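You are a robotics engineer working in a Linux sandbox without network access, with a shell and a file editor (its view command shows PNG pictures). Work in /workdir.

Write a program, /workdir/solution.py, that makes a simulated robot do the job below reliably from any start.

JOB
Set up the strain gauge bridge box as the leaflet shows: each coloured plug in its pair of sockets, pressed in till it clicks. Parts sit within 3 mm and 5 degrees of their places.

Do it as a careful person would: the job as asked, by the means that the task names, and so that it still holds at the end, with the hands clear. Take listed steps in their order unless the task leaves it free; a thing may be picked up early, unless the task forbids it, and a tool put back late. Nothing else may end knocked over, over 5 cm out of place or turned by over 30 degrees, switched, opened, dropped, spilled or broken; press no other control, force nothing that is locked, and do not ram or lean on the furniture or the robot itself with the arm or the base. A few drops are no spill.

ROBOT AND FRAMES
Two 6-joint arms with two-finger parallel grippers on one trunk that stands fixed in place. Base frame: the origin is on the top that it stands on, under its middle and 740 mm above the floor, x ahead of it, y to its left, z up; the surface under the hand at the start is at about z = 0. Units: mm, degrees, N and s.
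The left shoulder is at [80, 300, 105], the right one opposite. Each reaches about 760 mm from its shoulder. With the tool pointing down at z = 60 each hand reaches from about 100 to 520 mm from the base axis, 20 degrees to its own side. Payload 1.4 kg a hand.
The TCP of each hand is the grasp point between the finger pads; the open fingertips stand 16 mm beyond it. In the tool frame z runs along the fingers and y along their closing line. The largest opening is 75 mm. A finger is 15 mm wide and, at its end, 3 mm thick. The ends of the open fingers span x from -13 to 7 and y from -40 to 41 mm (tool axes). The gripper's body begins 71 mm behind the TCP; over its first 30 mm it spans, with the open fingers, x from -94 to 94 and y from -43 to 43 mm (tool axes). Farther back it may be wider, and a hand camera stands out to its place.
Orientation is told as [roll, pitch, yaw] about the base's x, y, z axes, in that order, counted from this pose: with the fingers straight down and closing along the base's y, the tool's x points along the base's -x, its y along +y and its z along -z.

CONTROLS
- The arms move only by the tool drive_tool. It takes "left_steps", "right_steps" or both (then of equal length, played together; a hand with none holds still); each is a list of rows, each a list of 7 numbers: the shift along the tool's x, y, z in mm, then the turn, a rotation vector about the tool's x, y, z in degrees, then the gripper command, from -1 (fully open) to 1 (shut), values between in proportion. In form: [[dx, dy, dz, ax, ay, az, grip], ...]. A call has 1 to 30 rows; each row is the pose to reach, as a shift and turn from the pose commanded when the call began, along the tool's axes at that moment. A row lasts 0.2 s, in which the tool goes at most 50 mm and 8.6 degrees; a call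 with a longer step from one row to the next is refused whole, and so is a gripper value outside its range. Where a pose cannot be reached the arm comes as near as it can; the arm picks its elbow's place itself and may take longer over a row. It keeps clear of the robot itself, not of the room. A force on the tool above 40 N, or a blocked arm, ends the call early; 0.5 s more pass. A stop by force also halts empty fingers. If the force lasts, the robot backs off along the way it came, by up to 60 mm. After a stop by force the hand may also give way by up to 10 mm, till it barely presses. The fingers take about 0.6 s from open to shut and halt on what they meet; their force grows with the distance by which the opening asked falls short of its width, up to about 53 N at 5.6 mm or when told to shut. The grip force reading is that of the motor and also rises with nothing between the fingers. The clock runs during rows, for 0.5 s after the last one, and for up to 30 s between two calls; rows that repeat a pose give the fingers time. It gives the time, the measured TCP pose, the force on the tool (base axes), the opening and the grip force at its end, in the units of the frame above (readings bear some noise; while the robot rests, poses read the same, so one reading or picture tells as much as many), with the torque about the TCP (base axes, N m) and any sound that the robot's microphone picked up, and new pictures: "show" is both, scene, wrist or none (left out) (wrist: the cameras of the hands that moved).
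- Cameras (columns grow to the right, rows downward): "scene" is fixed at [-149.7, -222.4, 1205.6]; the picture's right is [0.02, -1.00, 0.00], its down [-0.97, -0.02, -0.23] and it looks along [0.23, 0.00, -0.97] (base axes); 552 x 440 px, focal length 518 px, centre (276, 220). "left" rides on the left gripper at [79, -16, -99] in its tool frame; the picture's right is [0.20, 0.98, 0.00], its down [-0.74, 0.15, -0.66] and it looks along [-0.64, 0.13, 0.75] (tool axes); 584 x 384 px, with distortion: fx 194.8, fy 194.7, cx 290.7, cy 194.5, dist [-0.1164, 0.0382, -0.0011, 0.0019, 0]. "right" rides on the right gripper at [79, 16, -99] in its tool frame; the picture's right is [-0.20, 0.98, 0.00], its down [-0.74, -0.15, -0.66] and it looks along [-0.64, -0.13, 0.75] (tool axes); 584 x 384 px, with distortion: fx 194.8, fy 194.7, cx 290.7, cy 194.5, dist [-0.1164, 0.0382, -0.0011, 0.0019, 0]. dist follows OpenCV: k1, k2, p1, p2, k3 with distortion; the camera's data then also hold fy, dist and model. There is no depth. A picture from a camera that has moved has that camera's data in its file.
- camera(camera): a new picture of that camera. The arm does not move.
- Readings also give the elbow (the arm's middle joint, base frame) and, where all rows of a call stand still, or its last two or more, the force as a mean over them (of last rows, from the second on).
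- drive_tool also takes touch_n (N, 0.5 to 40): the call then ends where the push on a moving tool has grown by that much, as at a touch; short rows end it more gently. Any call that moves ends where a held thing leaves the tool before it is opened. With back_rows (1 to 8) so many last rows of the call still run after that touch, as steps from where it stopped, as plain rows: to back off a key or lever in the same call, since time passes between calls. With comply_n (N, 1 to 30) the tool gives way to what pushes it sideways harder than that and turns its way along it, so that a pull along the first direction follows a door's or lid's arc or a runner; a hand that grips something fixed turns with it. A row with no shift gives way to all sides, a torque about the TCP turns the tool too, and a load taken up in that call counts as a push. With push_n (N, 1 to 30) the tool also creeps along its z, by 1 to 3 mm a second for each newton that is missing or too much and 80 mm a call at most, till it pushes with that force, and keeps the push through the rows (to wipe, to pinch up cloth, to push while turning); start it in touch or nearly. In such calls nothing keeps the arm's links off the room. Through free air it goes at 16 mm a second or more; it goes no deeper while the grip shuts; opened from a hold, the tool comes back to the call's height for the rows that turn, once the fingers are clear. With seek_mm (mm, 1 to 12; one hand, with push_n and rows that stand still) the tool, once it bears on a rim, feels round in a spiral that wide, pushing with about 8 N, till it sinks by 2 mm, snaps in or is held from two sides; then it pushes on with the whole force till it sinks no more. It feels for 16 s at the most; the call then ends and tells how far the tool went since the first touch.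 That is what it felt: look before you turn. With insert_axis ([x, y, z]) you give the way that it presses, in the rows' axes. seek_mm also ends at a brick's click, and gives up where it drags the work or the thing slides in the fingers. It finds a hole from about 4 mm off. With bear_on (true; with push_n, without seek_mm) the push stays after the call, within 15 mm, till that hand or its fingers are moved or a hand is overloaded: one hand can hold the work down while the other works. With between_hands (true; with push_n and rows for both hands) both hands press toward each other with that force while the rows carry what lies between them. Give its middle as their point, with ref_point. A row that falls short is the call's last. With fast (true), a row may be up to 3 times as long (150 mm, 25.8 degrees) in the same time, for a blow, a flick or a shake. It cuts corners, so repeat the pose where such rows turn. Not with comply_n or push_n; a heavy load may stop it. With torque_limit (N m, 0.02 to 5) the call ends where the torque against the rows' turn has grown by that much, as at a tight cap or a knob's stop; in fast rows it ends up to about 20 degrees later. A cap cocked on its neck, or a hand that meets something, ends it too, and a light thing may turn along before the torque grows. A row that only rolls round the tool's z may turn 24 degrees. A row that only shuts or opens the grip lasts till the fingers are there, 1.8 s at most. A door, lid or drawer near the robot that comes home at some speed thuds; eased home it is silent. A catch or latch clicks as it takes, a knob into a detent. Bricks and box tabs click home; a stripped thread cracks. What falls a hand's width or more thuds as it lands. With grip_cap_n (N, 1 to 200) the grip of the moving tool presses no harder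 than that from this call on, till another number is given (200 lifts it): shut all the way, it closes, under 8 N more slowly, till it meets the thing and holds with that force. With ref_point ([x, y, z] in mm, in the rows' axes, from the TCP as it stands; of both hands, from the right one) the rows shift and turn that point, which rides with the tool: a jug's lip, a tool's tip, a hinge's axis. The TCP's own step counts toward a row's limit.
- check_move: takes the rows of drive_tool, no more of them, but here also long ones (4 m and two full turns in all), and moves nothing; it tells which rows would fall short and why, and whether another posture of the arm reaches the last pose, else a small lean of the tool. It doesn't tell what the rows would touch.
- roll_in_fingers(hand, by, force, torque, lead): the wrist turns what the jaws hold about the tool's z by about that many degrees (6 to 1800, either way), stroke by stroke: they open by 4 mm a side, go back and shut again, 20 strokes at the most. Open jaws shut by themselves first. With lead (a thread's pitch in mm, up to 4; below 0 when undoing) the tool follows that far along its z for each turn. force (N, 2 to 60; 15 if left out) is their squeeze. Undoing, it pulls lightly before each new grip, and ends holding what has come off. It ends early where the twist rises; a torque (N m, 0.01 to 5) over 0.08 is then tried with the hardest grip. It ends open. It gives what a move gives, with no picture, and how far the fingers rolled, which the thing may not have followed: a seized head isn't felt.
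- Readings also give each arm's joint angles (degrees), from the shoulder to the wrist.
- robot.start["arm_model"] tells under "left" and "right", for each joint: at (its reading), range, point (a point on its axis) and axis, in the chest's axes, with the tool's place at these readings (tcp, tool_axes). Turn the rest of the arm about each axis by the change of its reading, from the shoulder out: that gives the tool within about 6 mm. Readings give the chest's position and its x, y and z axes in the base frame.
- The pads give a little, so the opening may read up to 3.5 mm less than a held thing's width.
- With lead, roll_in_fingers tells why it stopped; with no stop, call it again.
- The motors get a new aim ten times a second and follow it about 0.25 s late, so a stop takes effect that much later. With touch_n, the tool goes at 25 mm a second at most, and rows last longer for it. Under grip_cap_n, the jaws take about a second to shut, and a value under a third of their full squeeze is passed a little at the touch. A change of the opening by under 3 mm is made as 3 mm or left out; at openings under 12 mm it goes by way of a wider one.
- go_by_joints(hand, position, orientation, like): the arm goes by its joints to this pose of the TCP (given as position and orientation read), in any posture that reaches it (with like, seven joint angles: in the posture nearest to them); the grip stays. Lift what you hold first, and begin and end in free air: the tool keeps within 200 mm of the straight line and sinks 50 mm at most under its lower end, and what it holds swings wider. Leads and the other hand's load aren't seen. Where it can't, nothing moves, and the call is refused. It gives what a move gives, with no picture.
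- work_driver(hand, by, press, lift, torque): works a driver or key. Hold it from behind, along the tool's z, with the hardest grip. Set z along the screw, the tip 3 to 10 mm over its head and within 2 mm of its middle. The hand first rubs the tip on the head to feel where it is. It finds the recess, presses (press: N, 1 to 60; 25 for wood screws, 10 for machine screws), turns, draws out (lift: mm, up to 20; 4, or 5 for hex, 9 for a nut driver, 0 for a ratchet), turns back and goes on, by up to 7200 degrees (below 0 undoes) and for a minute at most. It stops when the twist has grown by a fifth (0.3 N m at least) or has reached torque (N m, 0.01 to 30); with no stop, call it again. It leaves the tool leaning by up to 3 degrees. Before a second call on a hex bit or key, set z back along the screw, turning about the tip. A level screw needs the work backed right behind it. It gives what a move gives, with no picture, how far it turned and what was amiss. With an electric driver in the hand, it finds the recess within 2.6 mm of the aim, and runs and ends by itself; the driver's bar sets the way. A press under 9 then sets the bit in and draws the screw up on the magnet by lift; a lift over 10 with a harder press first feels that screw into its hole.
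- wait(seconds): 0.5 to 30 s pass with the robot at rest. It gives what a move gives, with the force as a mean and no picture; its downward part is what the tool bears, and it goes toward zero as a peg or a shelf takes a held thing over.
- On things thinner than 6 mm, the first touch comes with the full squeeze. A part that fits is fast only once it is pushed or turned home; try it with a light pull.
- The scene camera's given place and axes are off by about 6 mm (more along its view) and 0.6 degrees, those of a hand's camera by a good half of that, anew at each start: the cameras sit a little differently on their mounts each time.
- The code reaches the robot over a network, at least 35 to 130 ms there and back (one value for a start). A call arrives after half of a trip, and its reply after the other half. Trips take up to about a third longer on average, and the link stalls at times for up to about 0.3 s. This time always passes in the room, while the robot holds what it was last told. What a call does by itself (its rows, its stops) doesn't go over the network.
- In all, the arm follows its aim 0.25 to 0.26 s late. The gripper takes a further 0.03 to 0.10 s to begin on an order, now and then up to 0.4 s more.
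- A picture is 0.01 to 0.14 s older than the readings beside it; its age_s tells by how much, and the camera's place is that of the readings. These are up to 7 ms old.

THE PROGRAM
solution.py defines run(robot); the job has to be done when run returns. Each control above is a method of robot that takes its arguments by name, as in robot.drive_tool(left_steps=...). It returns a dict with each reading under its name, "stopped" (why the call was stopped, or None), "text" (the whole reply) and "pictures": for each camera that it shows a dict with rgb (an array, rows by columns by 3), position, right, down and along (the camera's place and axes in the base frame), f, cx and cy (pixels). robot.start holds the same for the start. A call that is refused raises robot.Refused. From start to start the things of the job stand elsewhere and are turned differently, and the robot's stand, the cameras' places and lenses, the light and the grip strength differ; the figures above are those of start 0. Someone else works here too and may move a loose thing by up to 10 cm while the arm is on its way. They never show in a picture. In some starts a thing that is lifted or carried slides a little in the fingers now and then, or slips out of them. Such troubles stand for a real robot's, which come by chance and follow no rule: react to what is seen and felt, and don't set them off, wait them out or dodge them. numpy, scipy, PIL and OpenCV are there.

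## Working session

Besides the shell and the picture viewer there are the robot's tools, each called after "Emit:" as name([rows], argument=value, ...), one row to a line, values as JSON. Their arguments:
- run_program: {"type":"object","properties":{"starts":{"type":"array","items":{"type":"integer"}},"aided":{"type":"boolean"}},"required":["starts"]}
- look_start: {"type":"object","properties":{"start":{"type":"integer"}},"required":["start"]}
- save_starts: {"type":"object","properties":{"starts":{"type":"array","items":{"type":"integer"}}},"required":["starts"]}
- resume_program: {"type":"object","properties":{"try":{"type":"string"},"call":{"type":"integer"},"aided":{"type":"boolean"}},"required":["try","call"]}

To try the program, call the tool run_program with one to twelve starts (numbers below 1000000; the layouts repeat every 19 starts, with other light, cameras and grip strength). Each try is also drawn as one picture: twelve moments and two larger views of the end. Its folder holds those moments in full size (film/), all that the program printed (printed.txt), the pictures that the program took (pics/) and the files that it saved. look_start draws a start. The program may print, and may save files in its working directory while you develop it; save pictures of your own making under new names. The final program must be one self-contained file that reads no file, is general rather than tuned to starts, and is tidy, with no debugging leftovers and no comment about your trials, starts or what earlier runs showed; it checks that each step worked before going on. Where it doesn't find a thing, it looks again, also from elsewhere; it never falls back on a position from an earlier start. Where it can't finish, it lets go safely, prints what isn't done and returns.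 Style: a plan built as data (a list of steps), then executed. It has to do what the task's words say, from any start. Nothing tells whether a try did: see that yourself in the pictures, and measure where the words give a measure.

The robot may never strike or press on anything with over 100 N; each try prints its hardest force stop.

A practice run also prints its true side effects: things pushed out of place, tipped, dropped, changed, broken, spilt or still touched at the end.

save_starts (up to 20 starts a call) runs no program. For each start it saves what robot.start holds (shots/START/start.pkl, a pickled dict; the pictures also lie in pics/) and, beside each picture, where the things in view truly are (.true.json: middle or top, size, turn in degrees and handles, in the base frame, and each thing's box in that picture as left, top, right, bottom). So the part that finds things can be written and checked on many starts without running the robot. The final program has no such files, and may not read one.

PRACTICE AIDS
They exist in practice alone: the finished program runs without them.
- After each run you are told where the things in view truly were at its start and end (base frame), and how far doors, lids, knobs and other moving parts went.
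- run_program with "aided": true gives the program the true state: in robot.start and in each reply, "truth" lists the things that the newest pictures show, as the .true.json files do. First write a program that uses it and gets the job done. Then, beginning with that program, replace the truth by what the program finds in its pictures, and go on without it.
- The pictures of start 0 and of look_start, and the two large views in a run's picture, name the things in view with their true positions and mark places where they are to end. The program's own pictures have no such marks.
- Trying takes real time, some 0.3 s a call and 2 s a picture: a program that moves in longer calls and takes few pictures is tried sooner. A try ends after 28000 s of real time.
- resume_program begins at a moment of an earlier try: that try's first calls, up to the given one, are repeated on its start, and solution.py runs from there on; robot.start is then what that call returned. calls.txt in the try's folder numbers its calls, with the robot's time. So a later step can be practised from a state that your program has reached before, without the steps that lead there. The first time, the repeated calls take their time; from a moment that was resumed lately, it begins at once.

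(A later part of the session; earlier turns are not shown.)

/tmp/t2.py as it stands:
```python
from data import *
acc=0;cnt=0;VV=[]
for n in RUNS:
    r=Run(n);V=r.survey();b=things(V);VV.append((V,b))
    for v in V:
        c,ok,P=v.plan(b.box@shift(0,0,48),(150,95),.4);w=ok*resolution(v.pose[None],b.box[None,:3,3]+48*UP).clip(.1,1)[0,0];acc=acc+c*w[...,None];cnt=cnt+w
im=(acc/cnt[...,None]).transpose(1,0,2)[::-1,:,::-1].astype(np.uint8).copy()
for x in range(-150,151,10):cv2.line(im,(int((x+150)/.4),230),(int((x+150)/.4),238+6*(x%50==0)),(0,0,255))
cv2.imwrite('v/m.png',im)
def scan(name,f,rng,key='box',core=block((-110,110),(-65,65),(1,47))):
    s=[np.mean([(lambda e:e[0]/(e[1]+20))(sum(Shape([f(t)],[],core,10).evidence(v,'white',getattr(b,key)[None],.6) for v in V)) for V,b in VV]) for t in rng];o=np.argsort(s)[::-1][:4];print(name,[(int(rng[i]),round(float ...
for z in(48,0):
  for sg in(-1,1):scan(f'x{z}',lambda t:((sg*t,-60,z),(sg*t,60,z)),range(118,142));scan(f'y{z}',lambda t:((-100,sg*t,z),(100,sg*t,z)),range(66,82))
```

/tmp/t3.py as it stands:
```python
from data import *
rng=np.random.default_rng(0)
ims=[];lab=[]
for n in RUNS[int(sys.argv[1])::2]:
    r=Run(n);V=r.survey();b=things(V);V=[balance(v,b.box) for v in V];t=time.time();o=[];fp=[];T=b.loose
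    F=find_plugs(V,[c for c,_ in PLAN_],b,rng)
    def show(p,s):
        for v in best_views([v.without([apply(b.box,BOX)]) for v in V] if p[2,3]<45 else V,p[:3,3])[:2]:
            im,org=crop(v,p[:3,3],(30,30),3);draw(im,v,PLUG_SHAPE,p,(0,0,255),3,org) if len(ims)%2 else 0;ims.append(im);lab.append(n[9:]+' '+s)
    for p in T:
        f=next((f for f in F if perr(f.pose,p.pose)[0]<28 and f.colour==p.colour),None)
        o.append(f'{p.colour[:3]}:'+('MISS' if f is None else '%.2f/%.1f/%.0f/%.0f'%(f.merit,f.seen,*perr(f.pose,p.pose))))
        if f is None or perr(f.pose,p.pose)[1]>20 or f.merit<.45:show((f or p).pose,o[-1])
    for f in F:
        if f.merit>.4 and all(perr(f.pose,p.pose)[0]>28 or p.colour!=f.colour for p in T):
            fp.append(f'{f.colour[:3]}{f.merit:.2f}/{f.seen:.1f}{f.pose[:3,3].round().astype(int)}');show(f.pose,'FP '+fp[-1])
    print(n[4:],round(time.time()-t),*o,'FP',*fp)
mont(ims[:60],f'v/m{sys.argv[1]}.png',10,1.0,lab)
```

```bash
cd /workdir && cat src/j_watcher.py src/l_job.py
```

```text
# ---------------------------------------------------------------- looking about

SIGHTINGS_PER_ARM = 9
# Merits from which on something may be a plug, is likely to be one, and is one.
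DOUBTFUL, LIKELY, SURE = 0.3, 0.45, 0.57
PROUD = 2.5
GROUND = grid(range(-30, 750, 30), range(-840, 841, 30), [0])
PLACES_TO_SEEK_BOX = [(250, -170), (250, 20), (250, -380), (250, 200), (400, -150), (400, 150), (250, 380)]


def resolution(cameras, points):
    """Pixels to the mm that hand cameras would give of level ground at points, beside the fingers."""
    rays = points - cameras[:, None, :3, 3]
    x, y, z = np.moveaxis(rays @ cameras[:, :3, :3], -1, 0)
    shown = (abs(x) < 1.25 * z) & (-0.92 * z < y) & (y < np.minimum(abs(x) - 0.15 * z, 0.3 * z))
    return shown * 195 * np.sqrt(abs(rays[..., 2]) / norm(rays) ** 3)


class Surveyor(Mover):
    """Takes the hand cameras to good viewpoints, and calibrates the arms."""

    def look(self, arm, at_plug=False):
        """A hand camera's view without the robot and, unless that is what it looks at, without a held plug."""
        view = arm.look().without(STAND + arm.solids()[:2] + self.other(arm).solids())
        bare = view.without([apply(hand.held_pose, solid) for hand in self.arms if hand.plug
                             for solid in (1.05 * PLUG_BODY, PLUG_PINS)])
        if self.bench.box is not None:
            ground = GROUND[(norm(GROUND - self.bench.box[:3, 3]) < 420) & (GROUND[:, 0] < 650)]
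            ground = ground[bare.without([apply(self.bench.box, BOX)]).fineness(ground) > 0.3]
            if len(ground) > 40:
                colours = sample(view.rgb, view.project(ground)[0]) + 1
                warmth = colours @ [0.5, 0.5, -1]
                arm.table_colour = np.median(colours[warmth >= np.percentile(warmth, 55)], 0)
                view.table_colour = bare.table_colour = arm.table_colour
        return view if at_plug else bare

    def viewpoints(self, arm, targets, count=8000):
        """Random poses of a hand camera that show one of the targets, where the arm's model holds well."""
        places = arm.foot + self.rng.uniform((0, -500, 160), (480, 500, 380), (count, 3))
        rays = self.rng.choice(targets, count) - places
        roll, aside, above = self.rng.uniform((0, -25, -32), (360, 25, -18), (count, 3)).T
        slant = np.degrees(np.arccos(rays[:, 2] / norm(rays)))
        cameras = frame(rz(heading(rays)) @ ry(slant) @ rz(roll) @ ry(aside) @ rx(above), places)
        tools = cameras @ inv(arm.mount)
        joints, wrists = arm.inverse(tools), (tools @ shift(*-WRIST_TO_TCP))[:, :2, 3]
        return cameras[(arm.leeway(tools) > 7) & (joints[:, 2] > 55) & (abs(joints[:, 4] - 90) < 55)
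                       & (norm(wrists - arm.foot[:2]) > 115)]

    def look_from(self, arm, cameras, merits, at_plug=False):
        """The view from the best of these camera poses that the arm can get to."""
        if not at_plug:
            self.park(self.other(arm))
        space = self.space(arm, FULL_OPENING, arm.grasp, other_tool=self.other(arm).tool)
        for camera in cameras[np.argsort(-merits)]:
            tool = camera @ inv(arm.mount)
            if space.clearance(tool) > 30 and (way := self.way(arm, arm.solve(tool))):
                arm.opening = 0 if arm.plug else 15
                arm.follow(way)
                return self.look(arm, at_plug)
        raise NoView(f"the {arm.side} camera cannot get a view")

    def draw_back(self):
        """Lifts both hands away from the table."""
        for arm in self.arms:
            arm.rest_here()
            arm.drive([arm.command - [0, 18, 0, 0, 0, 0]])
            self.park(arm)

    def find_box(self):
        for x, y in PLACES_TO_SEEK_BOX * 2:
            arm = min(self.arms, key=lambda arm: abs(arm.foot[1] - y))
            area = grid(range(x - 120, x + 121, 40), range(y - 200, y + 201, 40), [BOX_TOP])
            cameras = self.viewpoints(arm, [(x, y, BOX_TOP)])
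            view = self.look_from(arm, cameras, np.minimum(resolution(cameras, area), 0.65).sum(1))
            sight = sight_box(view, shift(x, y, 0), (300, 400))
            if sight:
                self.bench.box = levelled(view.pose @ inv(sight[0]))
                return
        raise Setback("the bridge box is not to be seen")

    def sight_box_anew(self, arm, visited):
        """Sights the box from a posture as unlike the visited ones as can be."""
        bench, sockets = self.bench, apply(self.bench.box, SOCKETS)
        cameras = self.viewpoints(arm, [sockets.mean(0)], 50000)
        fineness = np.sort(resolution(cameras, sockets))[:, 3]
        novelty = norm((arm.inverse(cameras @ inv(arm.mount))[:, None] - visited) * [1, 1, 1, 1, 1, 0.6]).min(1)
        view = self.look_from(arm, cameras, novelty * np.clip((fineness - 0.5) / 0.07, 0.01, 1) + 50 * fineness)
        visited.append(arm.joints)
        sight = sight_box(view, bench.box, (260, 210))
        if sight is None:
            return []
        bench.box = levelled(view.pose @ inv(sight[0]))
        return [Sighting(arm, arm.joints, arm.travel_sense, *sight)]

    def calibrate(self):
        """Fits the arms' errors to sightings of the box, renewing them till they all agree."""
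        sightings, visited = [], {arm: [arm.joints] for arm in self.arms}
        for _ in range(90):
            wanting = [arm for arm in self.arms if sum(s.arm is arm for s in sightings) < SIGHTINGS_PER_ARM]
            if wanting:
                sightings += self.sight_box_anew(wanting[0], visited[wanting[0]])
                continue
            box, misfits, surprise = fit_arm_errors(self.arms, sightings, self.bench.box)
            if misfits.max() < 6 and surprise < 11:
                self.bench.box = box
                return
            del sightings[misfits.argmax()], sightings[0]
            for arm in self.arms:
                arm.set_errors(0 * ERROR_SPREAD)
        raise Setback("the arms could not be calibrated")


class Watcher(Surveyor):
    """Finds the things on the table and keeps track of them."""

    def odds(self, places):
        """How likely a plug is to lie at these places."""
        reach = np.min([norm(places - arm.foot) for arm in self.arms], 0)
        return np.clip((650 - norm(places - self.bench.box[:3, 3])) / 250, 0.15, 1) * (reach < 700)

    def missing(self):
        """The colours of the plugs whose whereabouts are not known, the easiest to tell first."""
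        known = {*self.bench.loose, *self.bench.plugged.values(), *(arm.plug for arm in self.arms if arm.plug)}
        colours = Counter(WIRING.values()) - Counter(plug.colour for plug in known)
        return sorted(colours, key=lambda colour: (colour not in HUES, colour))

    def look_best(self, targets, merit, count):
        """The view of greatest merit; the arm that is out already is preferred."""
        options = [(arm, cameras, merit(cameras)) for arm in self.arms
                   if len(cameras := self.viewpoints(arm, targets, count))]
        if not options:
            raise NoView("no camera can get a view")
        return self.look_from(*max(options, key=lambda o: o[2].max() * (0.75 if self.is_parked(o[0]) else 1)))

    def tour(self, wanted, count):
        """Views that cover the wanted parts of the ground; `wanted` falls where they do."""
        def gain(fineness):
            return np.clip(fineness - 0.35, 0, 0.45) / 0.6

        views = []
        for _ in range(count):
            chosen = wanted > 0.2 * wanted.max()
            places = GROUND[chosen]
            view = self.look_best(places, lambda cameras: gain(resolution(cameras, places)) @ wanted[chosen], 8000)
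            shown = view.without([apply(self.bench.box, BOX)]).shows(GROUND)
            wanted *= 1 - (0.4 + 0.6 * shown) * gain(resolution(view.pose[None], GROUND)[0])
            views.append(view)
        return views

    def study(self, place, views, need, but=None):
        """Adds close views from different sides till a place is seen well; gives the best views of it."""
        walls = Obstacles(self.bench.furniture()[1:] + STAND + self.bench.plug_solids(but))
        around = place + grid((-35, 35), (-35, 35), [0])
        taken = [view.pose[:3, 3] for view in views if norm(view.pose[:3, 3] - place) < 260]

        def merit(cameras):
            rays = cameras[:, :3, 3] - place
            sight = np.min([walls.distance(place + part * rays) for part in (0.15, 0.25, 0.4, 0.6, 0.8)], 0)
            novelty = np.min([norm(cameras[:, :3, 3] - other) for other in [place, *taken]], 0)
            fineness = resolution(cameras, around).min(1)
            return fineness.clip(0, 1.1) * (sight / 12).clip(0.1, 1) * (novelty / 110).clip(0, 1)

        for _ in range(3):
            if views and (view_worths(self.bench.views_of(place, views, but), place).clip(0, 1) ** 2).sum() > need:
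                break
            try:
                views.append(self.look_best([place], merit, 40000))
            except NoView:
                if views:
                    break
                raise
            taken.append(views[-1].pose[:3, 3])
        return self.bench.views_of(place, views, but)

    def map_furniture(self, views):
        bench, rng = self.bench, self.rng
        box, merit = seek_on_table(BOX_SHAPE, "white", views, bench.box, (120, 120, 35), rng, [bench.box])
        here = BOX_SHAPE.merit(views, "white", bench.box[None])[0]
        if merit > max(0.5, here + 0.1) and apart(box, bench.box, 100) > 4:
            bench.box = box
        views = [view.without([apply(box, BOX)]) for view in views]
        fits = [seek_on_table(BOARD_SHAPE, "grey", views, box @ shift(x, 25, 0), (130, 170, 40), rng,
                              bench.boards[i:i + 1]) for i, x in enumerate((-280, 280))]
        fits.append(seek_on_table(LEAFLET_SHAPE, "white", views, box @ shift(0, 290, 0), (170, 150, 30), rng,
                                  [bench.leaflet] if bench.boards else []))
        if min(merit, *(fit[1] for fit in fits)) < 0.35:
            raise Setback("box, boards and leaflet are not all to be seen")
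        *bench.boards, bench.leaflet = (fit[0] for fit in fits)
        # The resistor board, on the right, has no holder in its far corner.
        bench.holders = [board @ shift(*holder) for board in bench.boards for holder in HOLDERS][:-1]

    def height_in(self, pair, views):
        """How far the plug in a pair of sockets is short of home, or None if there is none."""
        seat = self.bench.seat(pair)
        agreement = seen_merit(self.study(apply(seat, 10 * UP), views, 1.3, but=pair), WIRING[pair])
        pose, merit = max((refit_plug(agreement, seat @ shift(0, 0, height), (1.3, 1.3, 5, 1, 1, 1), self.rng)
                           for height in (PROUD, 11)), key=lambda fit: fit[1])
        return pose[2, 3] - seat[2, 3] if merit > LIKELY and norm((pose - seat)[:2, 3]) < 7 else None

    def find_standing_plugs(self, views):
        for station in self.bench.holders @ IN_HOLDER:
            shown = self.bench.views_of(station[:3, 3], views)
            merit, colour = max([(0, "")] + [(PLUG_SHAPE.merit(shown, colour, station[None], 2.0)[0], colour)
                                             for colour in self.missing()])
            if merit > DOUBTFUL:
                agreement = seen_merit(self.study(station[:3, 3], views, 0.7), colour)
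                self.consider(Plug(colour, *refit_plug(agreement, station, STANDING_SPREAD, self.rng)), SURE)

    def find_lying_plugs(self, views, colour, on_box, least):
        bench = self.bench
        xs, ys = range(-60, 760, 4), range(-860, 860, 4)
        places = grid(xs, ys, [3])
        box = apply(bench.box, BOX)
        clutter = [apply(holder, 1.2 * HOLDER - 10 * UP) for holder in bench.holders]
        clutter += [apply(board, BOARD_LABEL) for board in bench.boards]
        open_ground = Obstacles([box]).distance(places) < 0 if on_box else Obstacles(clutter).distance(places) > 0
        odds = (self.odds(places) * open_ground).reshape(len(xs), len(ys))
        places = places.reshape(len(xs), len(ys), 3) + (10 + BOX_TOP * on_box) * UP
        known = [apply(bench.leaflet, LEAFLET), *bench.plug_solids()] + ([] if on_box else bench.furniture()[1:3])
        spots = colour_spots([view.without(known) for view in views], colour, places, odds)[:6]
        guesses = [fit_lying_plug(bench.views_of(spot, views), colour, bench, spot, self.rng) for spot in spots]
        for pose, merit in sorted(guesses, key=lambda guess: -guess[1]):
            if merit > DOUBTFUL and colour in self.missing() and self.is_vacant(pose):
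                shown = self.study(pose[:3, 3], views, 1.5)
                self.consider(Plug(colour, *fit_lying_plug(shown, colour, bench, pose[:3, 3], self.rng, 2)), least)

    def is_vacant(self, pose):
        return all(apart(plug.pose, pose, 0) > 15 for plug in self.bench.loose)

    def consider(self, plug, least):
        if plug.merit > least and self.is_vacant(plug.pose):
            self.bench.loose.append(plug)

    def survey(self):
        """Maps the table afresh, looking on and on as long as plugs are missing."""
        bench = self.bench
        covered = [apply(bench.box, BOX), apply(bench.box, LEAFLET + [0, 330, 0])]
        wanted = self.odds(GROUND) * np.where(Obstacles(covered).distance(GROUND + UP) > 0, 1, 0.2)
        views = self.tour(wanted, 8)
        self.map_furniture(views)
        bench.loose = []
        for attempt, least in enumerate(np.linspace(SURE, LIKELY, 4)):
            due = next((pair for pair in WIRING if pair not in bench.plugged), None)
            if attempt and WIRING[due] in self.missing() and self.height_in(due, views) is not None:
                bench.plugged[due] = Plug(WIRING[due], bench.seat(due))
            self.find_standing_plugs(views)
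            for on_box in (False, True)[:attempt + 1]:
                for colour in self.missing():
                    self.find_lying_plugs(views, colour, on_box, least)
            if not self.missing() or attempt == 3:
                break
            views += self.tour(wanted, 3)
        bench.mapped = True

    def lost(self, what):
        self.bench.mapped = False
        return Setback(f"{what} is not where it was")

    def locate_resting(self, plug, views):
        """Corrects the pose of a loose plug; raises Setback if it lies quite otherwise."""
        bench, place = self.bench, plug.pose[:3, 3]
        views = bench.views_of(place, views, plug)
        if stands(plug.pose):
            pose, merit = refit_plug(seen_merit(views, plug.colour), plug.pose, STANDING_SPREAD, self.rng)
        else:
            pose, merit = refit_plug(resting_merit(views, plug.colour, bench, place), plug.pose, LYING_SPREAD, self.rng)
            other = merit < 0.9 and fit_lying_plug(views, plug.colour, bench, place, self.rng, 2)
            if other and other[1] > merit + 0.2:
                pose, merit = other
        if merit < 0.5 * plug.merit:
            raise self.lost(f"the {plug.colour} plug")
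        moved, plug.pose = apart(pose, plug.pose), pose
        if moved > 7:
            raise Setback(f"the {plug.colour} plug has moved")

    def fit_grasp(self, arm, views, slack):
        """The grasp that the views show; the plug may have slid by about `slack` since it was last measured."""
        free = 1 - abs(arm.grasp.tool[:3, 1])
        pose, _ = refit_plug(seen_merit(views, arm.plug.colour), arm.tool @ inv(arm.measured_grasp.tool),
                             np.r_[0.7 + slack * free, 0.5 + 2 * slack * (1 - free)], self.rng)
        return Grasp(inv(pose) @ arm.tool, arm.grasp.width).squeezed()

    def locate_held(self, arm):
        """Checks and trims the grasp by what the hand's camera shows; gives the view past the plug."""
        if arm.read("opening") < LEAST_HOLD:
            raise Setback(f"the {arm.side} hand has lost the plug")
        view = self.look(arm, at_plug=True)
        arm.grasp = self.fit_grasp(arm, [view], 0.6)
        if apart(inv(arm.grasp.tool), inv(arm.measured_grasp.tool)) > 4.5:
            raise arm.slid()
        return view.without([apply(arm.held_pose, solid) for solid in (1.05 * PLUG_BODY, PLUG_PINS)])

    def measure_grasp(self, arm, side_view, slack):
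        """Finds how the plug sits in the fingers from the hand's own view and one by the other hand."""
        arm.grasp = arm.measured_grasp = self.fit_grasp(arm, [side_view, self.look(arm, at_plug=True)], slack)
        arm.in_doubt = False

    def inspect_held(self, arm):
        """Shows the plug in a hand to the other hand's camera."""
        viewer = self.other(arm)
        self.go(arm, arm.solve(frame(TOOL_DOWN, (250, 50 * arm.sign, 150))))
        place = arm.held_pose[:3, 3]
        cameras = self.viewpoints(viewer, [place], 40000)
        rays = cameras[:, :3, 3] - place
        merits = abs(rays @ arm.tool[:3, 1]) / np.maximum(norm(rays), 130) ** 2
        self.measure_grasp(arm, self.look_from(viewer, cameras, merits, at_plug=True), 5)

    def locate_offered(self, giver, taker):
        """The pose of the plug in the giver's hand, as the taker sees it."""
        view = self.look(taker, at_plug=True)
        giver.take_reply(taker.reply)
        pose, _ = refit_plug(seen_merit([view], giver.plug.colour), giver.held_pose, (1.8, 1.8, 1.8, 1, 1, 1), self.rng)
        if apart(pose, giver.held_pose) > 8:
            raise giver.slid()
        return pose

    def check_box(self, view):
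        """Raises Setback if a view shows the box elsewhere."""
        view, box = view.without(self.bench.plug_solids()), self.bench.box
        here = BOX_SHAPE.merit([view], "white", box @ slide(grid(range(-4, 5), range(-4, 5), (-1, 0, 1)))).max()
        found, merit = seek_on_table(BOX_SHAPE, "white", [view], box, (110, 110, 30), self.rng, [box])
        shown = np.mean(view.fineness(apply(found, BOX_SHAPE.points[:BOX_SHAPE.edge_count])) > 0.4)
        if apart(found, box, 100) > 7 and shown > 0.33 and merit > max(0.95, here + 0.2):
            raise self.lost("the box")

    def track_box(self, view, pair):
        """Corrects the box's place by the free sockets near a pair; raises Setback if they are not there."""
        bench, view = self.bench, view.without(self.bench.plug_solids())
        for most in (4, 2):
            camera = inv(bench.box) @ view.pose
            numbers, pixels = measure_sockets(view, camera, 6)
            near = norm(apply(bench.box, SOCKETS[numbers]) - bench.seat(pair)[:3, 3]) < 85
            if near.any():
                misses = view.on_level(pixels[near], BOX_TOP, camera) - SOCKETS[numbers[near]]
                bench.box = bench.box @ shift(*np.median(misses, 0).clip(-most, most))
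        due = view.fineness(apply(bench.box, SOCKETS[:, None] + grid((-7, 7), (-7, 7), [0]))).min(1) > 0.6
        if due[numbers].sum() < 0.7 * due.sum() - 1:
            raise self.lost("the box")


# ---------------------------------------------------------------- the job

ATTEMPTS = 12
# How a fit can break down on pictures that show too little.
FIT_ERRORS = (ValueError, IndexError, cv2.error)


class Job(Worker):
    """The steps of the plan, and what is done between two attempts at one."""

    def fit_plug(self, pair):
        for _ in range(12):
            self.advance(pair)
            if pair in self.bench.clicked:
                self.tried.clear()
                return
        raise Setback("no grip leads to the sockets")

    def check_plugs(self):
        """Looks at every plug once more, and sees to any that is not home."""
        views = []
        for pair, height in [(pair, self.height_in(pair, views)) for pair in WIRING]:
            if height is None or height > PROUD:
                self.bench.clicked.discard(pair)
                self.fit_plug(pair)

    def withdraw(self):
        """Lays down what a hand still holds and parks both arms."""
        for arm in self.arms:
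            if arm.plug:
                self.set_aside(arm)
        for arm in self.arms:
            self.park(arm)

    def recover(self):
        """Notes a plug that has left the fingers; lifts the hands if things may be anywhere."""
        for arm in self.arms:
            arm.take_reply(arm.robot.wait(seconds=0.5))
            if arm.plug and arm.read("opening") < LEAST_HOLD:
                arm.plug = arm.grasp = None
                self.bench.mapped = False
        if self.bench.boards and not self.bench.mapped:
            self.bench.mapped = True
            try:
                for arm in sorted(self.arms, key=lambda arm: bool(arm.plug)):
                    self.park(arm)
            finally:
                self.bench.mapped = False

    def carry_out(self, step):
        """Attempts a step till it has worked; gives whether it has."""
        for attempt in range(ATTEMPTS):
            try:
                if attempt:
                    self.recover()
                step.action(self, *step.arguments)
                return True
            except (Setback, self.arms[0].robot.Refused, *FIT_ERRORS) as setback:
                print(f"{step.text}: {setback}")
        return False


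@dataclass
class Step:
    text: str
    action: Callable
    arguments: tuple = ()


PLAN = [Step("lift the hands", Job.draw_back),
        Step("find the box", Job.find_box),
        Step("calibrate the arms", Job.calibrate),
        Step("map the table", Job.survey),
        *(Step(f"plug {colour} into {column} {row}", Job.fit_plug, ((row, column),))
          for (row, column), colour in WIRING.items()),
        Step("check the plugs", Job.check_plugs),
        Step("clear the hands", Job.withdraw)]


def run(robot):
    job = Job(robot)
    for number, step in enumerate(PLAN):
        if not job.carry_out(step):
            job.carry_out(PLAN[-1])
            print("Not done:", "; ".join(left.text for left in PLAN[number:-1] or [step]))
            return
    print("The bridge box is set up.")
```

```bash
cd /workdir && cat src/b_things.py src/h_space.py src/i_mover.py; cat dev/data.py
```

```text
# ---------------------------------------------------------------- the kit

# A plug's frame: the middle of its body, x across both pins, z away from them.
PLUG_HALF = np.array([17.0, 8.0, 16.0])
PIN_X, PIN_LENGTH = 9.5, 14.0
PIN_TIPS = -(PLUG_HALF[2] + PIN_LENGTH) * UP
PLUG_BODY = block((-17, 17), (-8, 8), (-16, 16))
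PLUG_PINS = block((-11.5, 11.5), (-2, 2), (-30, -16))
PLUG_SKIN = np.vstack([skin(PLUG_BODY, 9), skin(PLUG_PINS, 9)])
HALF_TURN = frame(rz(180))

# Box, boards and leaflet: on the table under the middle, y away from the reader.
BOX_TOP = 48.0
BOX = block((-128, 128), (-75, 75), (0, BOX_TOP))
CONNECTORS = block((-137, -126), (-55, 55), (14, 36))
ROWS = {1: 34.0, 2: -8.0, 3: -50.0}
COLUMNS = {"bridge": -84.0, "dummy": -28.0, "shunt": 28.0, "gain": 84.0}
SOCKETS = np.array([[x + side * PIN_X, y, BOX_TOP]
                    for y in ROWS.values() for x in COLUMNS.values() for side in (-1, 1)])
BOARD = block((-75, 75), (-105, 105), (0, 6))
HOLDER = block((-16, 16), (-6, 6), (6, 22))
HOLDERS = grid((-36, 36), (-58, 2, 62), [0])
BOARD_LABEL = block((-36, 36), (-104, -86), (0, 8))
LEAFLET = np.array([[x, y, z] for x in (-210, 210) for y, z in ((-96, 0), (42, 265), (96, 0), (48, 265))], float)

# The leaflet's steps 2 to 7, two plugs each, in their order.
WIRING = {(1, "bridge"): "black", (1, "dummy"): "blue",
          (1, "shunt"): "yellow", (1, "gain"): "white",
          (2, "bridge"): "black", (2, "dummy"): "green",
          (2, "shunt"): "red", (2, "gain"): "orange",
          (3, "bridge"): "black", (3, "shunt"): "red",
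          (3, "gain"): "white"}

TABLE = block((-1500, 1500), (-1500, 1500), (-100, 0))
STAND_FEET = np.array([[0.0, 0.0, 0.0], [60.0, -300.0, 0.0], [60.0, 300.0, 0.0]])
STAND = [block((-22, 22), (-22, 22), (0, 1200)), block((-32, 32), (-32, 32), (0, 70)),
         block((-46, 46), (-46, 46), (0, 25)),
         *(block((22, 98), (y - half, y + half), (0, top)) for y in (-300, 300) for half, top in ((100, 20), (40, 80)))]
# Where low things and the upright leaflet may be as long as they have not been seen.
LOW_ZONE = TABLE + 70 * UP
FAR_ZONE = apply(frame(rz(-90), (530, 0, 0)), LEAFLET * [4, 1.3, 1.1])
ZONE_BEHIND_BOX = LEAFLET * [1.6, 1.3, 1.1] + [0, 250, 0]


@dataclass(eq=False)
class Plug:
    colour: str
    pose: np.ndarray
    merit: float = 1.0


def stands(pose):
    return pose[2, 2] > 0.9


class Bench:
    """What is known of the things on the table."""

    def __init__(self):
        self.box = self.leaflet = None
        self.boards, self.holders, self.loose = [], [], []
        self.plugged, self.clicked = {}, set()
        self.mapped, self.nudged = False, 0.0

    def seat(self, pair):
        row, column = pair
        return self.box @ shift(COLUMNS[column], ROWS[row], BOX_TOP + PLUG_HALF[2])

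    def furniture(self):
        """What plugs can rest on."""
        return [TABLE, apply(self.box, BOX), apply(self.box, CONNECTORS), apply(self.leaflet, LEAFLET),
                *(apply(board, BOARD) for board in self.boards), *(apply(holder, HOLDER) for holder in self.holders)]

    def plug_solids(self, but=None):
        return ([apply(self.seat(pair), PLUG_BODY) for pair in self.plugged if pair != but]
                + [apply(plug.pose, solid) for plug in self.loose if plug is not but
                   for solid in (PLUG_BODY, PLUG_PINS)])

    def solids(self, but=None):
        """All that a hand must keep off; whole regions as long as the table is not mapped."""
        if self.leaflet is None:
            return [LOW_ZONE, *STAND, FAR_ZONE if self.box is None else apply(self.box, ZONE_BEHIND_BOX)]
        return self.furniture() + STAND + self.plug_solids(but) + ([] if self.mapped else [LOW_ZONE])

    def room_at(self, places):
        """How much bare table there is round places; none where the table may end."""
        known = np.vstack([*STAND, apply(self.box, BOX), *(apply(board, BOARD) for board in self.boards)])
        sides = ConvexHull(known[:, :2]).equations
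        on_table = (places[:, :2] @ sides[:, :2].T + sides[:, 2]).max(1) < -15
        things = Obstacles(self.furniture()[1:] + STAND + self.plug_solids())
        return on_table * things.distance(places * [1, 1, 0] + 3 * UP)

    def views_of(self, place, views, but=None):
        """The views that show a place best, with whatever stands before it masked out."""
        solids = np.array(self.furniture()[1:] + self.plug_solids(but))
        solids = solids[solids[..., 2].max(1) > place[2] + 3]
        walls = Obstacles(solids)
        return best_views([view.without(solids[walls.between(place, view.pose[:3, 3])])
                           for view in best_views(views, place, 8)], place, 4)


# ---------------------------------------------------------------- finding a way

LEVERS = np.array([7.0, 7.0, 5.5, 4.0, 3.0, 1.6])
UPPER_ARM_CORE = Obstacles([block((-24, 24), (-28, 28), (-24, UPPER_ARM + 24))])
STAND_OBSTACLES = Obstacles(STAND)
PARKED = {"left": np.array([-5.0, -35, 105, 75, 90, 0]), "right": np.array([-25.0, -35, 105, 75, 90, 0])}


class Space:
    """The room that an arm has among solids, with a given opening and what it holds."""

    def __init__(self, arm, solids, opening, grasp=None, berth=0.0):
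        self.arm, self.opening, self.berth, self.obstacles = arm, opening, berth, Obstacles(solids, berth)
        self.hand = hand_skin(round(opening), arm.sign)
        if grasp is not None:
            self.hand = np.vstack([self.hand, apply(inv(grasp.tool), PLUG_SKIN)])
        self.padding = np.clip(0.06 * norm(self.hand) - 1.5, 0, 6)

    def gaps(self, tool):
        """The smallest gap to things, less a padding that grows away from the fingertips, and to the robot itself."""
        arm = self.arm
        gap = (self.obstacles.distance(apply(tool, self.hand)) - self.padding).min()
        if gap < -60:
            return gap, gap
        links = np.vstack([apply(pose, points) for pose, points in zip(arm.links(tool)[1:], LINK_SKINS[1:])])
        # The robot keeps clear of itself by its own readings.
        read = arm.chain(arm.motors(tool))[0]
        hand = apply(read, self.hand)
        own = min(UPPER_ARM_CORE.distance(apply(inv(arm.links(read)[0]), hand)).min(),
                  STAND_OBSTACLES.distance(np.vstack([hand, links])).min() - 10)
        return min(gap, self.obstacles.distance(links).min() - 8), own

    def clearance(self, tool):
        return min(self.gaps(tool))

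    def clear_line(self, start, goal, gap):
        """Whether the tool can go straight between two poses. Near the robot itself, the robot is asked."""
        arm, move, tight = self.arm, untwist(inv(start) @ goal), []
        for part in (0, 1, 0.15, 0.35, 0.65):
            pose = arm.eased(start @ twist(move * part))
            if arm.leeway(pose) < 2 or min(gaps := self.gaps(pose)) < gap:
                return False
            tight.append((gaps[1], part, pose))
        return all(own > 26 or arm.admits(pose, self.opening, 1.5 + 0.7 * self.berth)
                   for own, _, pose in sorted(tight)[:3])

    def route(self, start, goal, margin, rng):
        """Postures that lead from one posture to another with a margin, or None."""
        ends = [(q, self.clearance(self.arm.tool_at(q)) - 2) for q in (start, goal)]
        stops = [start, goal, *self.ways_out(start), *self.ways_out(goal)]

        @functools.cache
        def passable(i, j):
            count = int(norm((stops[i] - stops[j]) * LEVERS) / 20) + 3
            return all(self.clearance(self.arm.tool_at(q))
                       > min(margin, *(gap + 0.08 * norm((q - end) * LEVERS) for end, gap in ends))
                       for q in rng.permutation(np.linspace(stops[i], stops[j], count)))

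        for _ in range(4):
            lengths = norm((np.array(stops)[:, None] - stops) * LEVERS) + 40
            while (previous := dijkstra(lengths, indices=1, return_predecessors=True)[1])[0] >= 0:
                way = [0]
                while way[-1] != 1:
                    way.append(previous[way[-1]])
                blocked = next((leg for leg in zip(way, way[1:]) if not passable(*sorted(leg))), None)
                if blocked is None:
                    return [stops[i] for i in way[1:]]
                lengths[blocked] = lengths[blocked[::-1]] = 0
            swung = [np.r_[(a[0] + b[0]) / 2, a[1] - 14, a[2:]] for a, b in ((start, goal), (goal, start))]
            around = np.array([start, goal, *swung, PARKED[self.arm.side]] * 4)
            stops += list(np.clip(rng.normal(around, 80 / LEVERS), *(self.arm.limits + [4, -4]).T))
        return None

    def ways_out(self, q):
        """Postures above and behind a posture."""
        arm, tool = self.arm, self.arm.tool_at(q)
        lifted = [*(shift(*rz(-arm.sign * q[0]) @ step) @ tool for step in ((0, 0, 50), (0, 0, 110), (35, 0, 50))),
                  tool @ shift(0, 0, -60)]
        drawn_in = [q[0], min(q[1] - 5, -20), 105, 65]
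        return [*(arm.solve(pose) for pose in lifted if arm.leeway(arm.eased(pose)) > 2), q - [0, 14, 0, 0, 0, 0],
                np.array([*drawn_in, *q[4:]]), np.array([*drawn_in, 90, 0])]


# ---------------------------------------------------------------- grasps

@dataclass(eq=False)
class Grasp:
    """The tool's pose in the frame of a plug, and the width between the fingers."""
    tool: np.ndarray
    width: float
    cost: float = 0.0

    def squeezed(self):
        """The grasp once the fingers have squared the plug up and drawn it to their middle."""
        pad = self.tool @ inv(PAD)
        across = np.round(0.7 * pad[:3, 1])
        turn = cv2.Rodrigues(np.cross(pad[:3, 1], across))[0]
        middle = pad[:3, 3] - across * (across @ (pad[:3, 3] + (self.width / 2 - PLUG_HALF[2]) * UP))
        return Grasp(frame(turn @ pad[:3, :3], middle) @ PAD, self.width)


FACES_APART, SIDES_APART, ENDS_APART = 16.0, 34.0, 46.0
LEAST_HOLD = 10.0
PAD = shift(0, 0, -11)


def top_grasps():
    """By the faces, from the top end: these leave room to plug in. The straightest come first."""
    return [Grasp(frame(TOOL_DOWN @ ry(lean) @ rz(roll), (0, 0, 6)) @ PAD, FACES_APART, abs(lean) / 8)
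            for lean in (0, 8, -8, 16, -16, 24, -24, 32, -32) for roll in (0, 180)]


def side_grasps():
    """By the narrow sides from any direction, or at a pinch by the top end and one pin, or by the faces."""
    grasps = []
    for angle, roll, skew in itertools.product(range(0, 360, 10), (0, 180), (0, -7, 7, -14, 14)):
        turn = ry(angle) @ rx(skew) @ rz(roll)
        for back in (0, 2, 4, 7):
            pad, cost = PAD @ shift(0, 0, -back), (skew / 6) ** 2 + back ** 2 / 12 + abs(angle % 180 - 90) / 30
            grasps += [Grasp(frame(TOOL_DOWN @ rz(90) @ turn, (0, 0, z)) @ pad, SIDES_APART, cost + abs(z + 7) / 20)
                       for z in (-7, -3, 3, 8)]
            if abs(angle % 180 - 90) > 35:
                grasps += [Grasp(frame(rx(90) @ TOOL_DOWN @ turn, (x, 0, -7)) @ pad, ENDS_APART, cost + 6)
                           for x in (-PIN_X, PIN_X)]
            grasps.append(Grasp(frame(TOOL_DOWN @ turn) @ pad, FACES_APART, cost + 6))
    return grasps


def gap_between_hands(giver, given, taker, taken):
    """How near two hands come while one takes a plug from the other."""
    return min(Obstacles([apply(given.tool, solid) for solid in hand_solids(given.width + extra, giver.sign)])
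               .distance(apply(taken.tool, hand_skin(round(taken.width + 12 - extra), taker.sign))).min()
               for extra in (0, 12))


# ---------------------------------------------------------------- moving about

class Mover:
    """Both arms over the bench."""

    def __init__(self, robot):
        self.arms = [Arm(robot, "right"), Arm(robot, "left")]
        self.bench = Bench()
        self.rng = np.random.default_rng(0)

    def other(self, arm):
        return self.arms[arm is self.arms[0]]

    def space(self, arm, opening, grasp=None, berth=0.0, but=None, other_tool=None):
        """The room for a planned move, with the other arm parked unless its tool is given."""
        other = self.other(arm)
        other_tool = other.tool_at(PARKED[other.side]) if other_tool is None else other_tool
        return Space(arm, self.bench.solids(but) + other.solids(other_tool), opening, grasp, berth)

    def way(self, arm, posture):
        """A free way to a posture, or None."""
        opening = arm.grasp.width if arm.plug else max(arm.opening, arm.read("opening"))
        space = self.space(arm, opening, arm.grasp, other_tool=self.other(arm).tool)
        return space.route(arm.command, posture, 22, self.rng) or space.route(arm.command, posture, 10, self.rng)

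    def go(self, arm, posture):
        if abs(arm.command - posture).max() > 0.1:
            way = self.way(arm, posture)
            if way is None:
                raise Setback(f"the {arm.side} arm has no free way")
            arm.follow(way)

    def is_parked(self, arm):
        return abs(arm.command - PARKED[arm.side]).max() < 1

    def park(self, arm):
        self.go(arm, PARKED[arm.side])

    def close_in(self, arm, goal, trim=0.0):
        """The last stretch to a pose; backs off if the hand is held up."""
        start = arm.command
        arm.straight(goal, pace=8, trim=trim)
        if norm((arm.tool - goal)[:3, 3]) < 10:
            arm.settle(goal, 0.9, tries=3)
        if norm((arm.tool - goal)[:3, 3]) > 5.5:
            arm.drive([start], pace=10)
            raise Setback(f"the {arm.side} hand was held up")


import sys,glob;sys.path.insert(0,'/workdir/dev')
from lay import *
from mont import mont
RUNS=['017_start3','017_start14']+[f'019_start{n}' for n in(19,20,22,26,28,29,35,36)]
class Run:
    def __init__(s,name):
        s.name=name;s.L=load(name);r=R();r.start=s.L[0][2];s.robot=r;s.A={k:Arm(r,k) for k in('right','left')}
        s.cams=[i for i,x in enumerate(s.L) if 'view' in x[2] and 'note' in x[2]]
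    def tagged(s,t): return [i for i in s.cams if s.L[i][2]['tag']==t]
    def view(s,i,arms=True):
        x=s.L[i][2];v=mkview(x);side=x['view']['side'];v.side=side;v.truth=x.get('truth',[]);v.i=i;v.x=x;sol=list(STAND)
        for k,a in s.A.items():
            T,o=x['note']['tools'][k];a.reply={k+'_opening':o};q=a.solids(T);sol+=q[:2] if k==side else q
        return v.without(sol) if arms else v
    def survey(s): return [s.view(i) for i in s.tagged('survey')[:9]]
def things(views):
    T={}
    for v in views:
        for t in v.truth:T[t['name'],tuple(t['centre'])]=t
    b=Bench()
    for t in T.values():
        n=t['name']
        if n=='bridge box':b.box=tpose(t)
        elif n=='leaflet':b.leaflet=tpose(t)
        elif n.endswith('board'):b.boards.append(tpose(t))
        else:b.loose.append(Plug(n.split()[0],tpose(t)))
    if b.box is not None:b.boards.sort(key=lambda B:(inv(b.box)@B)[0,3])
    b.holders=[B@shift(*h) for B in b.boards for h in HOLDERS][:-1];b.mapped=True
    return b
def bgr(v): return np.ascontiguousarray(v.rgb[...,::-1]).clip(0,255).astype(np.uint8)
PL=grid(range(0,660,20),range(-700,500,20),[0])
def balance(v,box):
    P=PL[norm(PL-v.pose[:3,3]*[1,1,0])<350];P=P[v.without([apply(box,BOX)]).shows(P)];c=sample(v.rgb,v.project(P)[0])+1
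    if len(c)>40:
        k=(c[:,:2].mean(1)-c[:,2]);c=c[k>=np.median(k)];v.table_colour=np.median(c,0)
    return v
def draw(im,v,shape,pose,col=(0,0,255),sc=1,org=(0,0)):
    n=shape.edge_count
    a,ok=v.project(apply(pose,shape.points[:n]-.3*shape.vectors[:n]));b,_=v.project(apply(pose,shape.points[:n]+.3*shape.vectors[:n]))
    for p,q in zip(a[ok],b[ok]):cv2.line(im,*[tuple((((x+.5-org)*sc-.5)*16).astype(int).tolist()) for x in(p,q)],col,1,cv2.LINE_AA,4)
def perr(p,t):
    e=min((untwist(inv(t)@p@h) for h in(np.eye(4),HALF_TURN)),key=lambda e:norm(e[3:]));return norm(e[:3]),norm(e[3:])
def exact(r,i):
    """view with the pose taken from the picture's own camera data"""
    x=r.L[i][2];d=x['view'];a=r.A[d['side']];a.set_errors(d['errors'])
    if 'creep' not in d:
        q=a.inverse(camera_pose(x['pictures'][d['side']])@inv(a.given_mount));D=a.tool_at(q)@inv(a.tool_at(d['joints']))
        d['creep']=norm((D@d['tool']-d['tool'])[:3,3]);d['tool']=D@d['tool'];d['pose']=D@d['pose']
    return balance(r.view(i),x['note']['box'])
def job_at(r,i):
    """the program's state at a logged look"""
    class Rb:
        start=r.robot.start;Refused=KeyError
        def check_move(s,**k): return dict(text='')
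    j=Job(Rb());n=r.L[i][2]['note'];j.bench=copy.deepcopy(n['bench'])
    for a in j.arms:
        a.set_errors([r.L[k][2]['view']['errors'] for k in r.cams if r.L[k][2]['view']['side']==a.side][-1])
        a.take_reply(next(x[2] for x in r.L[i::-1] if 'left_position' in x[2]));a.command=a.joints
        if a.side in n['held']:
            c,p=n['held'][a.side];a.plug=Plug(c,p);a.grasp=Grasp(inv(p)@n['tools'][a.side][0],min((16.,32.,34.,46.),key=lambda w:abs(w-.6-a.read('opening'))))
    return j
```

```bash
cd /workdir && cat dev/ed.py && cat dev/t2.py && cat dev/t3.py && cat sm tr py
```

```text
def sub(f,a,b,n=1):
    import glob
    f=glob.glob('/workdir/src/'+f+'*')[0] if '/' not in f else f
    s=open(f).read();assert a in s,(f,a);open(f,'w').write(s.replace(a,b,n))
def cut(f,a,b,new):
    """replace from a up to (not including) b; b None = to the end"""
    import glob
    f=glob.glob('/workdir/src/'+f+'*')[0] if '/' not in f else f
    s=open(f).read();i=s.index(a);j=len(s) if b is None else s.index(b,i+1);open(f,'w').write(s[:i]+new+s[j:])
"""The real program, with a log and a trace that compares with the truth where there is one."""
from aid import *
import traceback
R1=lambda a:np.round(a,1)
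def run(robot,steps=None):
    r=Log(robot);T={};J=[];core.print=lambda *a:r.say('PRINT',*a)
    def truth(name,p):
        for x in r.L[:-60:-1]:
            c=[t for t in x[2].get('truth',[]) if name in t['name'] and (name!='plug' or 'board' not in t['name']) and norm(np.subtract(t['centre'],p[:3,3])[:2])<60] if x[0]=='camera' else []
            if c: return min(c,key=lambda t:norm(np.subtract(t['centre'],p[:3,3])))
    def err(colour,p):
        t=truth(colour,p)
        if t is None: return 'no truth' if r.truth else ''
        return f"err {R1(apply(inv(p),t['centre'])+7*UP)} tilt {np.degrees(np.arccos(p[2,2].clip(-1,1)))-t['tilt']:.0f} yaw {(heading(p[:,0])-t['yaw']+90)%180-90:.0f}"
    def ferr(name,p):
        t=truth(name,p);return t and R1(untwist(inv(tpose(t))@p)[[0,1,5]])
    def wrap(name,tag=None,before=None,after=None,owner=Job):
        f=getattr(owner,name)
        def g(*a,**k):
            old=r.tag;r.tag=tag or old
            if before: r.say(name,*before(*a,**k))
            try:x=f(*a,**k)
            finally:r.tag=old
            if after: after(x,*a,**k)
            return x
        setattr(owner,name,g)
    def noted(v,s,a,*_,**k):
        b=s.bench;x=r.L[-1][2];x['view']['tc']=v.table_colour
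        x['note']=dict(box=b.box,tools={a.side:(a.tool,a.read('opening')) for a in s.arms},plugged={p:x.colour for p,x in b.plugged.items()},bench=copy.deepcopy(b),
                       held={a.side:(a.plug.colour,a.held_pose) for a in s.arms if a.plug})
    wrap('look',after=noted)
    wrap('find_box','find');wrap('calibrate','cal');wrap('study','study')
    wrap('fit_arm_errors',after=lambda x,*a:r.say('fit',R1(x[1].max()),R1(x[2])),owner=core)
    wrap('survey','survey',lambda s:(),lambda x,s:r.say('surveyed',len(s.bench.loose),s.missing()))
    wrap('seek_on_table',after=lambda x,sh,c,V,ar,half,*a:half[0]>5 and r.say('  seek',c,'%.2f'%x[1],ferr({BOX_SHAPE:'box',BOARD_SHAPE:'board',LEAFLET_SHAPE:'leaflet'}[sh],x[0])),owner=core)
    wrap('consider',None,lambda s,p,l:(p.colour,'%.2f'%p.merit,p.pose[:3,3].round(),err(p.colour,p.pose)))
    wrap('refit_plug',after=lambda x,V,p,*a:r.tag!='survey' and r.say('  refit',r.tag,'%.2f'%x[1],R1(untwist(inv(p)@x[0])),err('plug',x[0])),owner=core)
    wrap('fit_lying_plug',after=lambda x,V,c,*a,**k:r.tag!='survey' and r.say('  wide','%.2f'%x[1],err(c,x[0])),owner=core)
    wrap('take_up','pick',lambda s,p:(p.plug.colour,p.arm.side,p.grasp.width,round(p.grasp.cost,1),p.opening,p.plug.pose[:3,3].round()))
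    wrap('shut_on',after=lambda x,s,a,*k:r.say('  opening',a.read('opening')))
    wrap('hand_over','hand',lambda s,g,t,p:(g.side,p[:3,3].round(),t.cost))
    wrap('lay_down','lay',lambda s,a,p:(a.side,p[:3,3].round()))
    wrap('plug_in','plug',lambda s,a,p,o,h:(a.side,p,R1(untwist(o)[3:]),h,R1(untwist(a.grasp.tool)[:3])))
    wrap('nudge_box','nudge',lambda s,a,t,k:(a.side,R1(untwist(inv(s.bench.box)@t@frame(TOOL_DOWN))),k))
    wrap('shove','shove',lambda s,a,t,m:(a.side,t[:3,3].round(),m.round()))
    wrap('push_home','push',lambda s,p,h:(p,h));wrap('locate_held','held');wrap('measure_grasp','meas');wrap('inspect_held','meas',lambda s,a:());wrap('height_in','proud')
    wrap('press',after=lambda c,s,a,seated,pt,F:r.say('  press',F,c,R1(s.bench.box[:3,:3].T@(a.tool-seated)[:3,3])))
    f=Job.track_box
    def tb(s,v,pair): b=s.bench.box;f(s,v,pair);r.say('  box',R1((inv(b)@s.bench.box)[:2,3]),ferr('box',s.bench.box))
    Job.track_box=tb
    for s in core.PLAN: s.action=getattr(Job,s.action.__name__)
    if steps: core.PLAN=[core.PLAN[i] for i in steps]
    try: core.run(r)
    except Exception: r.say(traceback.format_exc())
    r.save()
"""Traced program with injected faults, to exercise the recovery code."""
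import t2,os
from aid import *
def run(robot):
    n=int(os.getcwd().split('start')[-1]);rng=np.random.default_rng(n);done=set();P=list(WIRING)
    faults=dict(zip(rng.permutation([1,2,3]),())) if n%2 else {};faults.update({1:'aside',2+n%2:'rake'})
    faults.update(zip(rng.permutation(range(4,11)),('drop','drop','high')))
    def due(s,k):
        i=len(s.bench.plugged)
        if faults.get(i)==k and i not in done: done.add(i);core.print('INJECT',k);return True
    tb,pr,pi=Job.track_box,Job.press,Job.plug_in
    def drop(a):
        a.grip(40);a.grip(0);raise Setback('dropped')
    def track_box(s,v,pair):
        if due(s,'box'): raise s.lost('the box')
        if due(s,'drop'):
            a=next(a for a in s.arms if a.plug);a.straight(shift(*rng.uniform(-15,15,2),25)@a.tool);drop(a)
        tb(s,v,pair)
    def plug_in(s,a,*k):
        if due(s,'high'): drop(a)
        if due(s,'aside'): s.set_aside(a);raise s.lost('the plug')
        pi(s,a,*k)
    pp=Job.plan_pick;Job.plan_pick=lambda s,*a:None if due(s,'rake') else pp(s,*a)
    def press(s,a,seated,pt,F):
        if F[0]==15 and due(s,'soft'): return False
        if F[0]==15 and due(s,'deaf'): return True
        return pr(s,a,seated,pt,F)
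    Job.track_box,Job.press,Job.plug_in=track_box,press,plug_in
    t2.run(robot)
#!/bin/sh
python3 /workdir/dev/sum.py $1 | sed 's/ is not where it was/ lost/g; s/the arm would meet the robot.s body; short by/BODY/g; s/ mm and [0-9.]* degrees)//g; s/<<[0-9]* dropped>>//g; s/<<[0-9]* The bridge box is set up.>>/DONE/; /^$/d' | cut -c1-${2:-1200}
#!/bin/bash
# ./tr run from to [exclude-regex]
awk -v a=$2 -v b=$3 '{n=substr($1,2)+0; if(n>=a&&n<=b||$1!~/^\[/)print}' runs/$1/trace.txt | grep -v -E "${4:-XXXX}" | cut -c1-170
#!/bin/sh
cd /workdir; ./build.sh; rm -f v/m.png; OMP_NUM_THREADS=1 PYTHONPATH=/workdir/dev:$PYTHONPATH exec python3 "$@"
```

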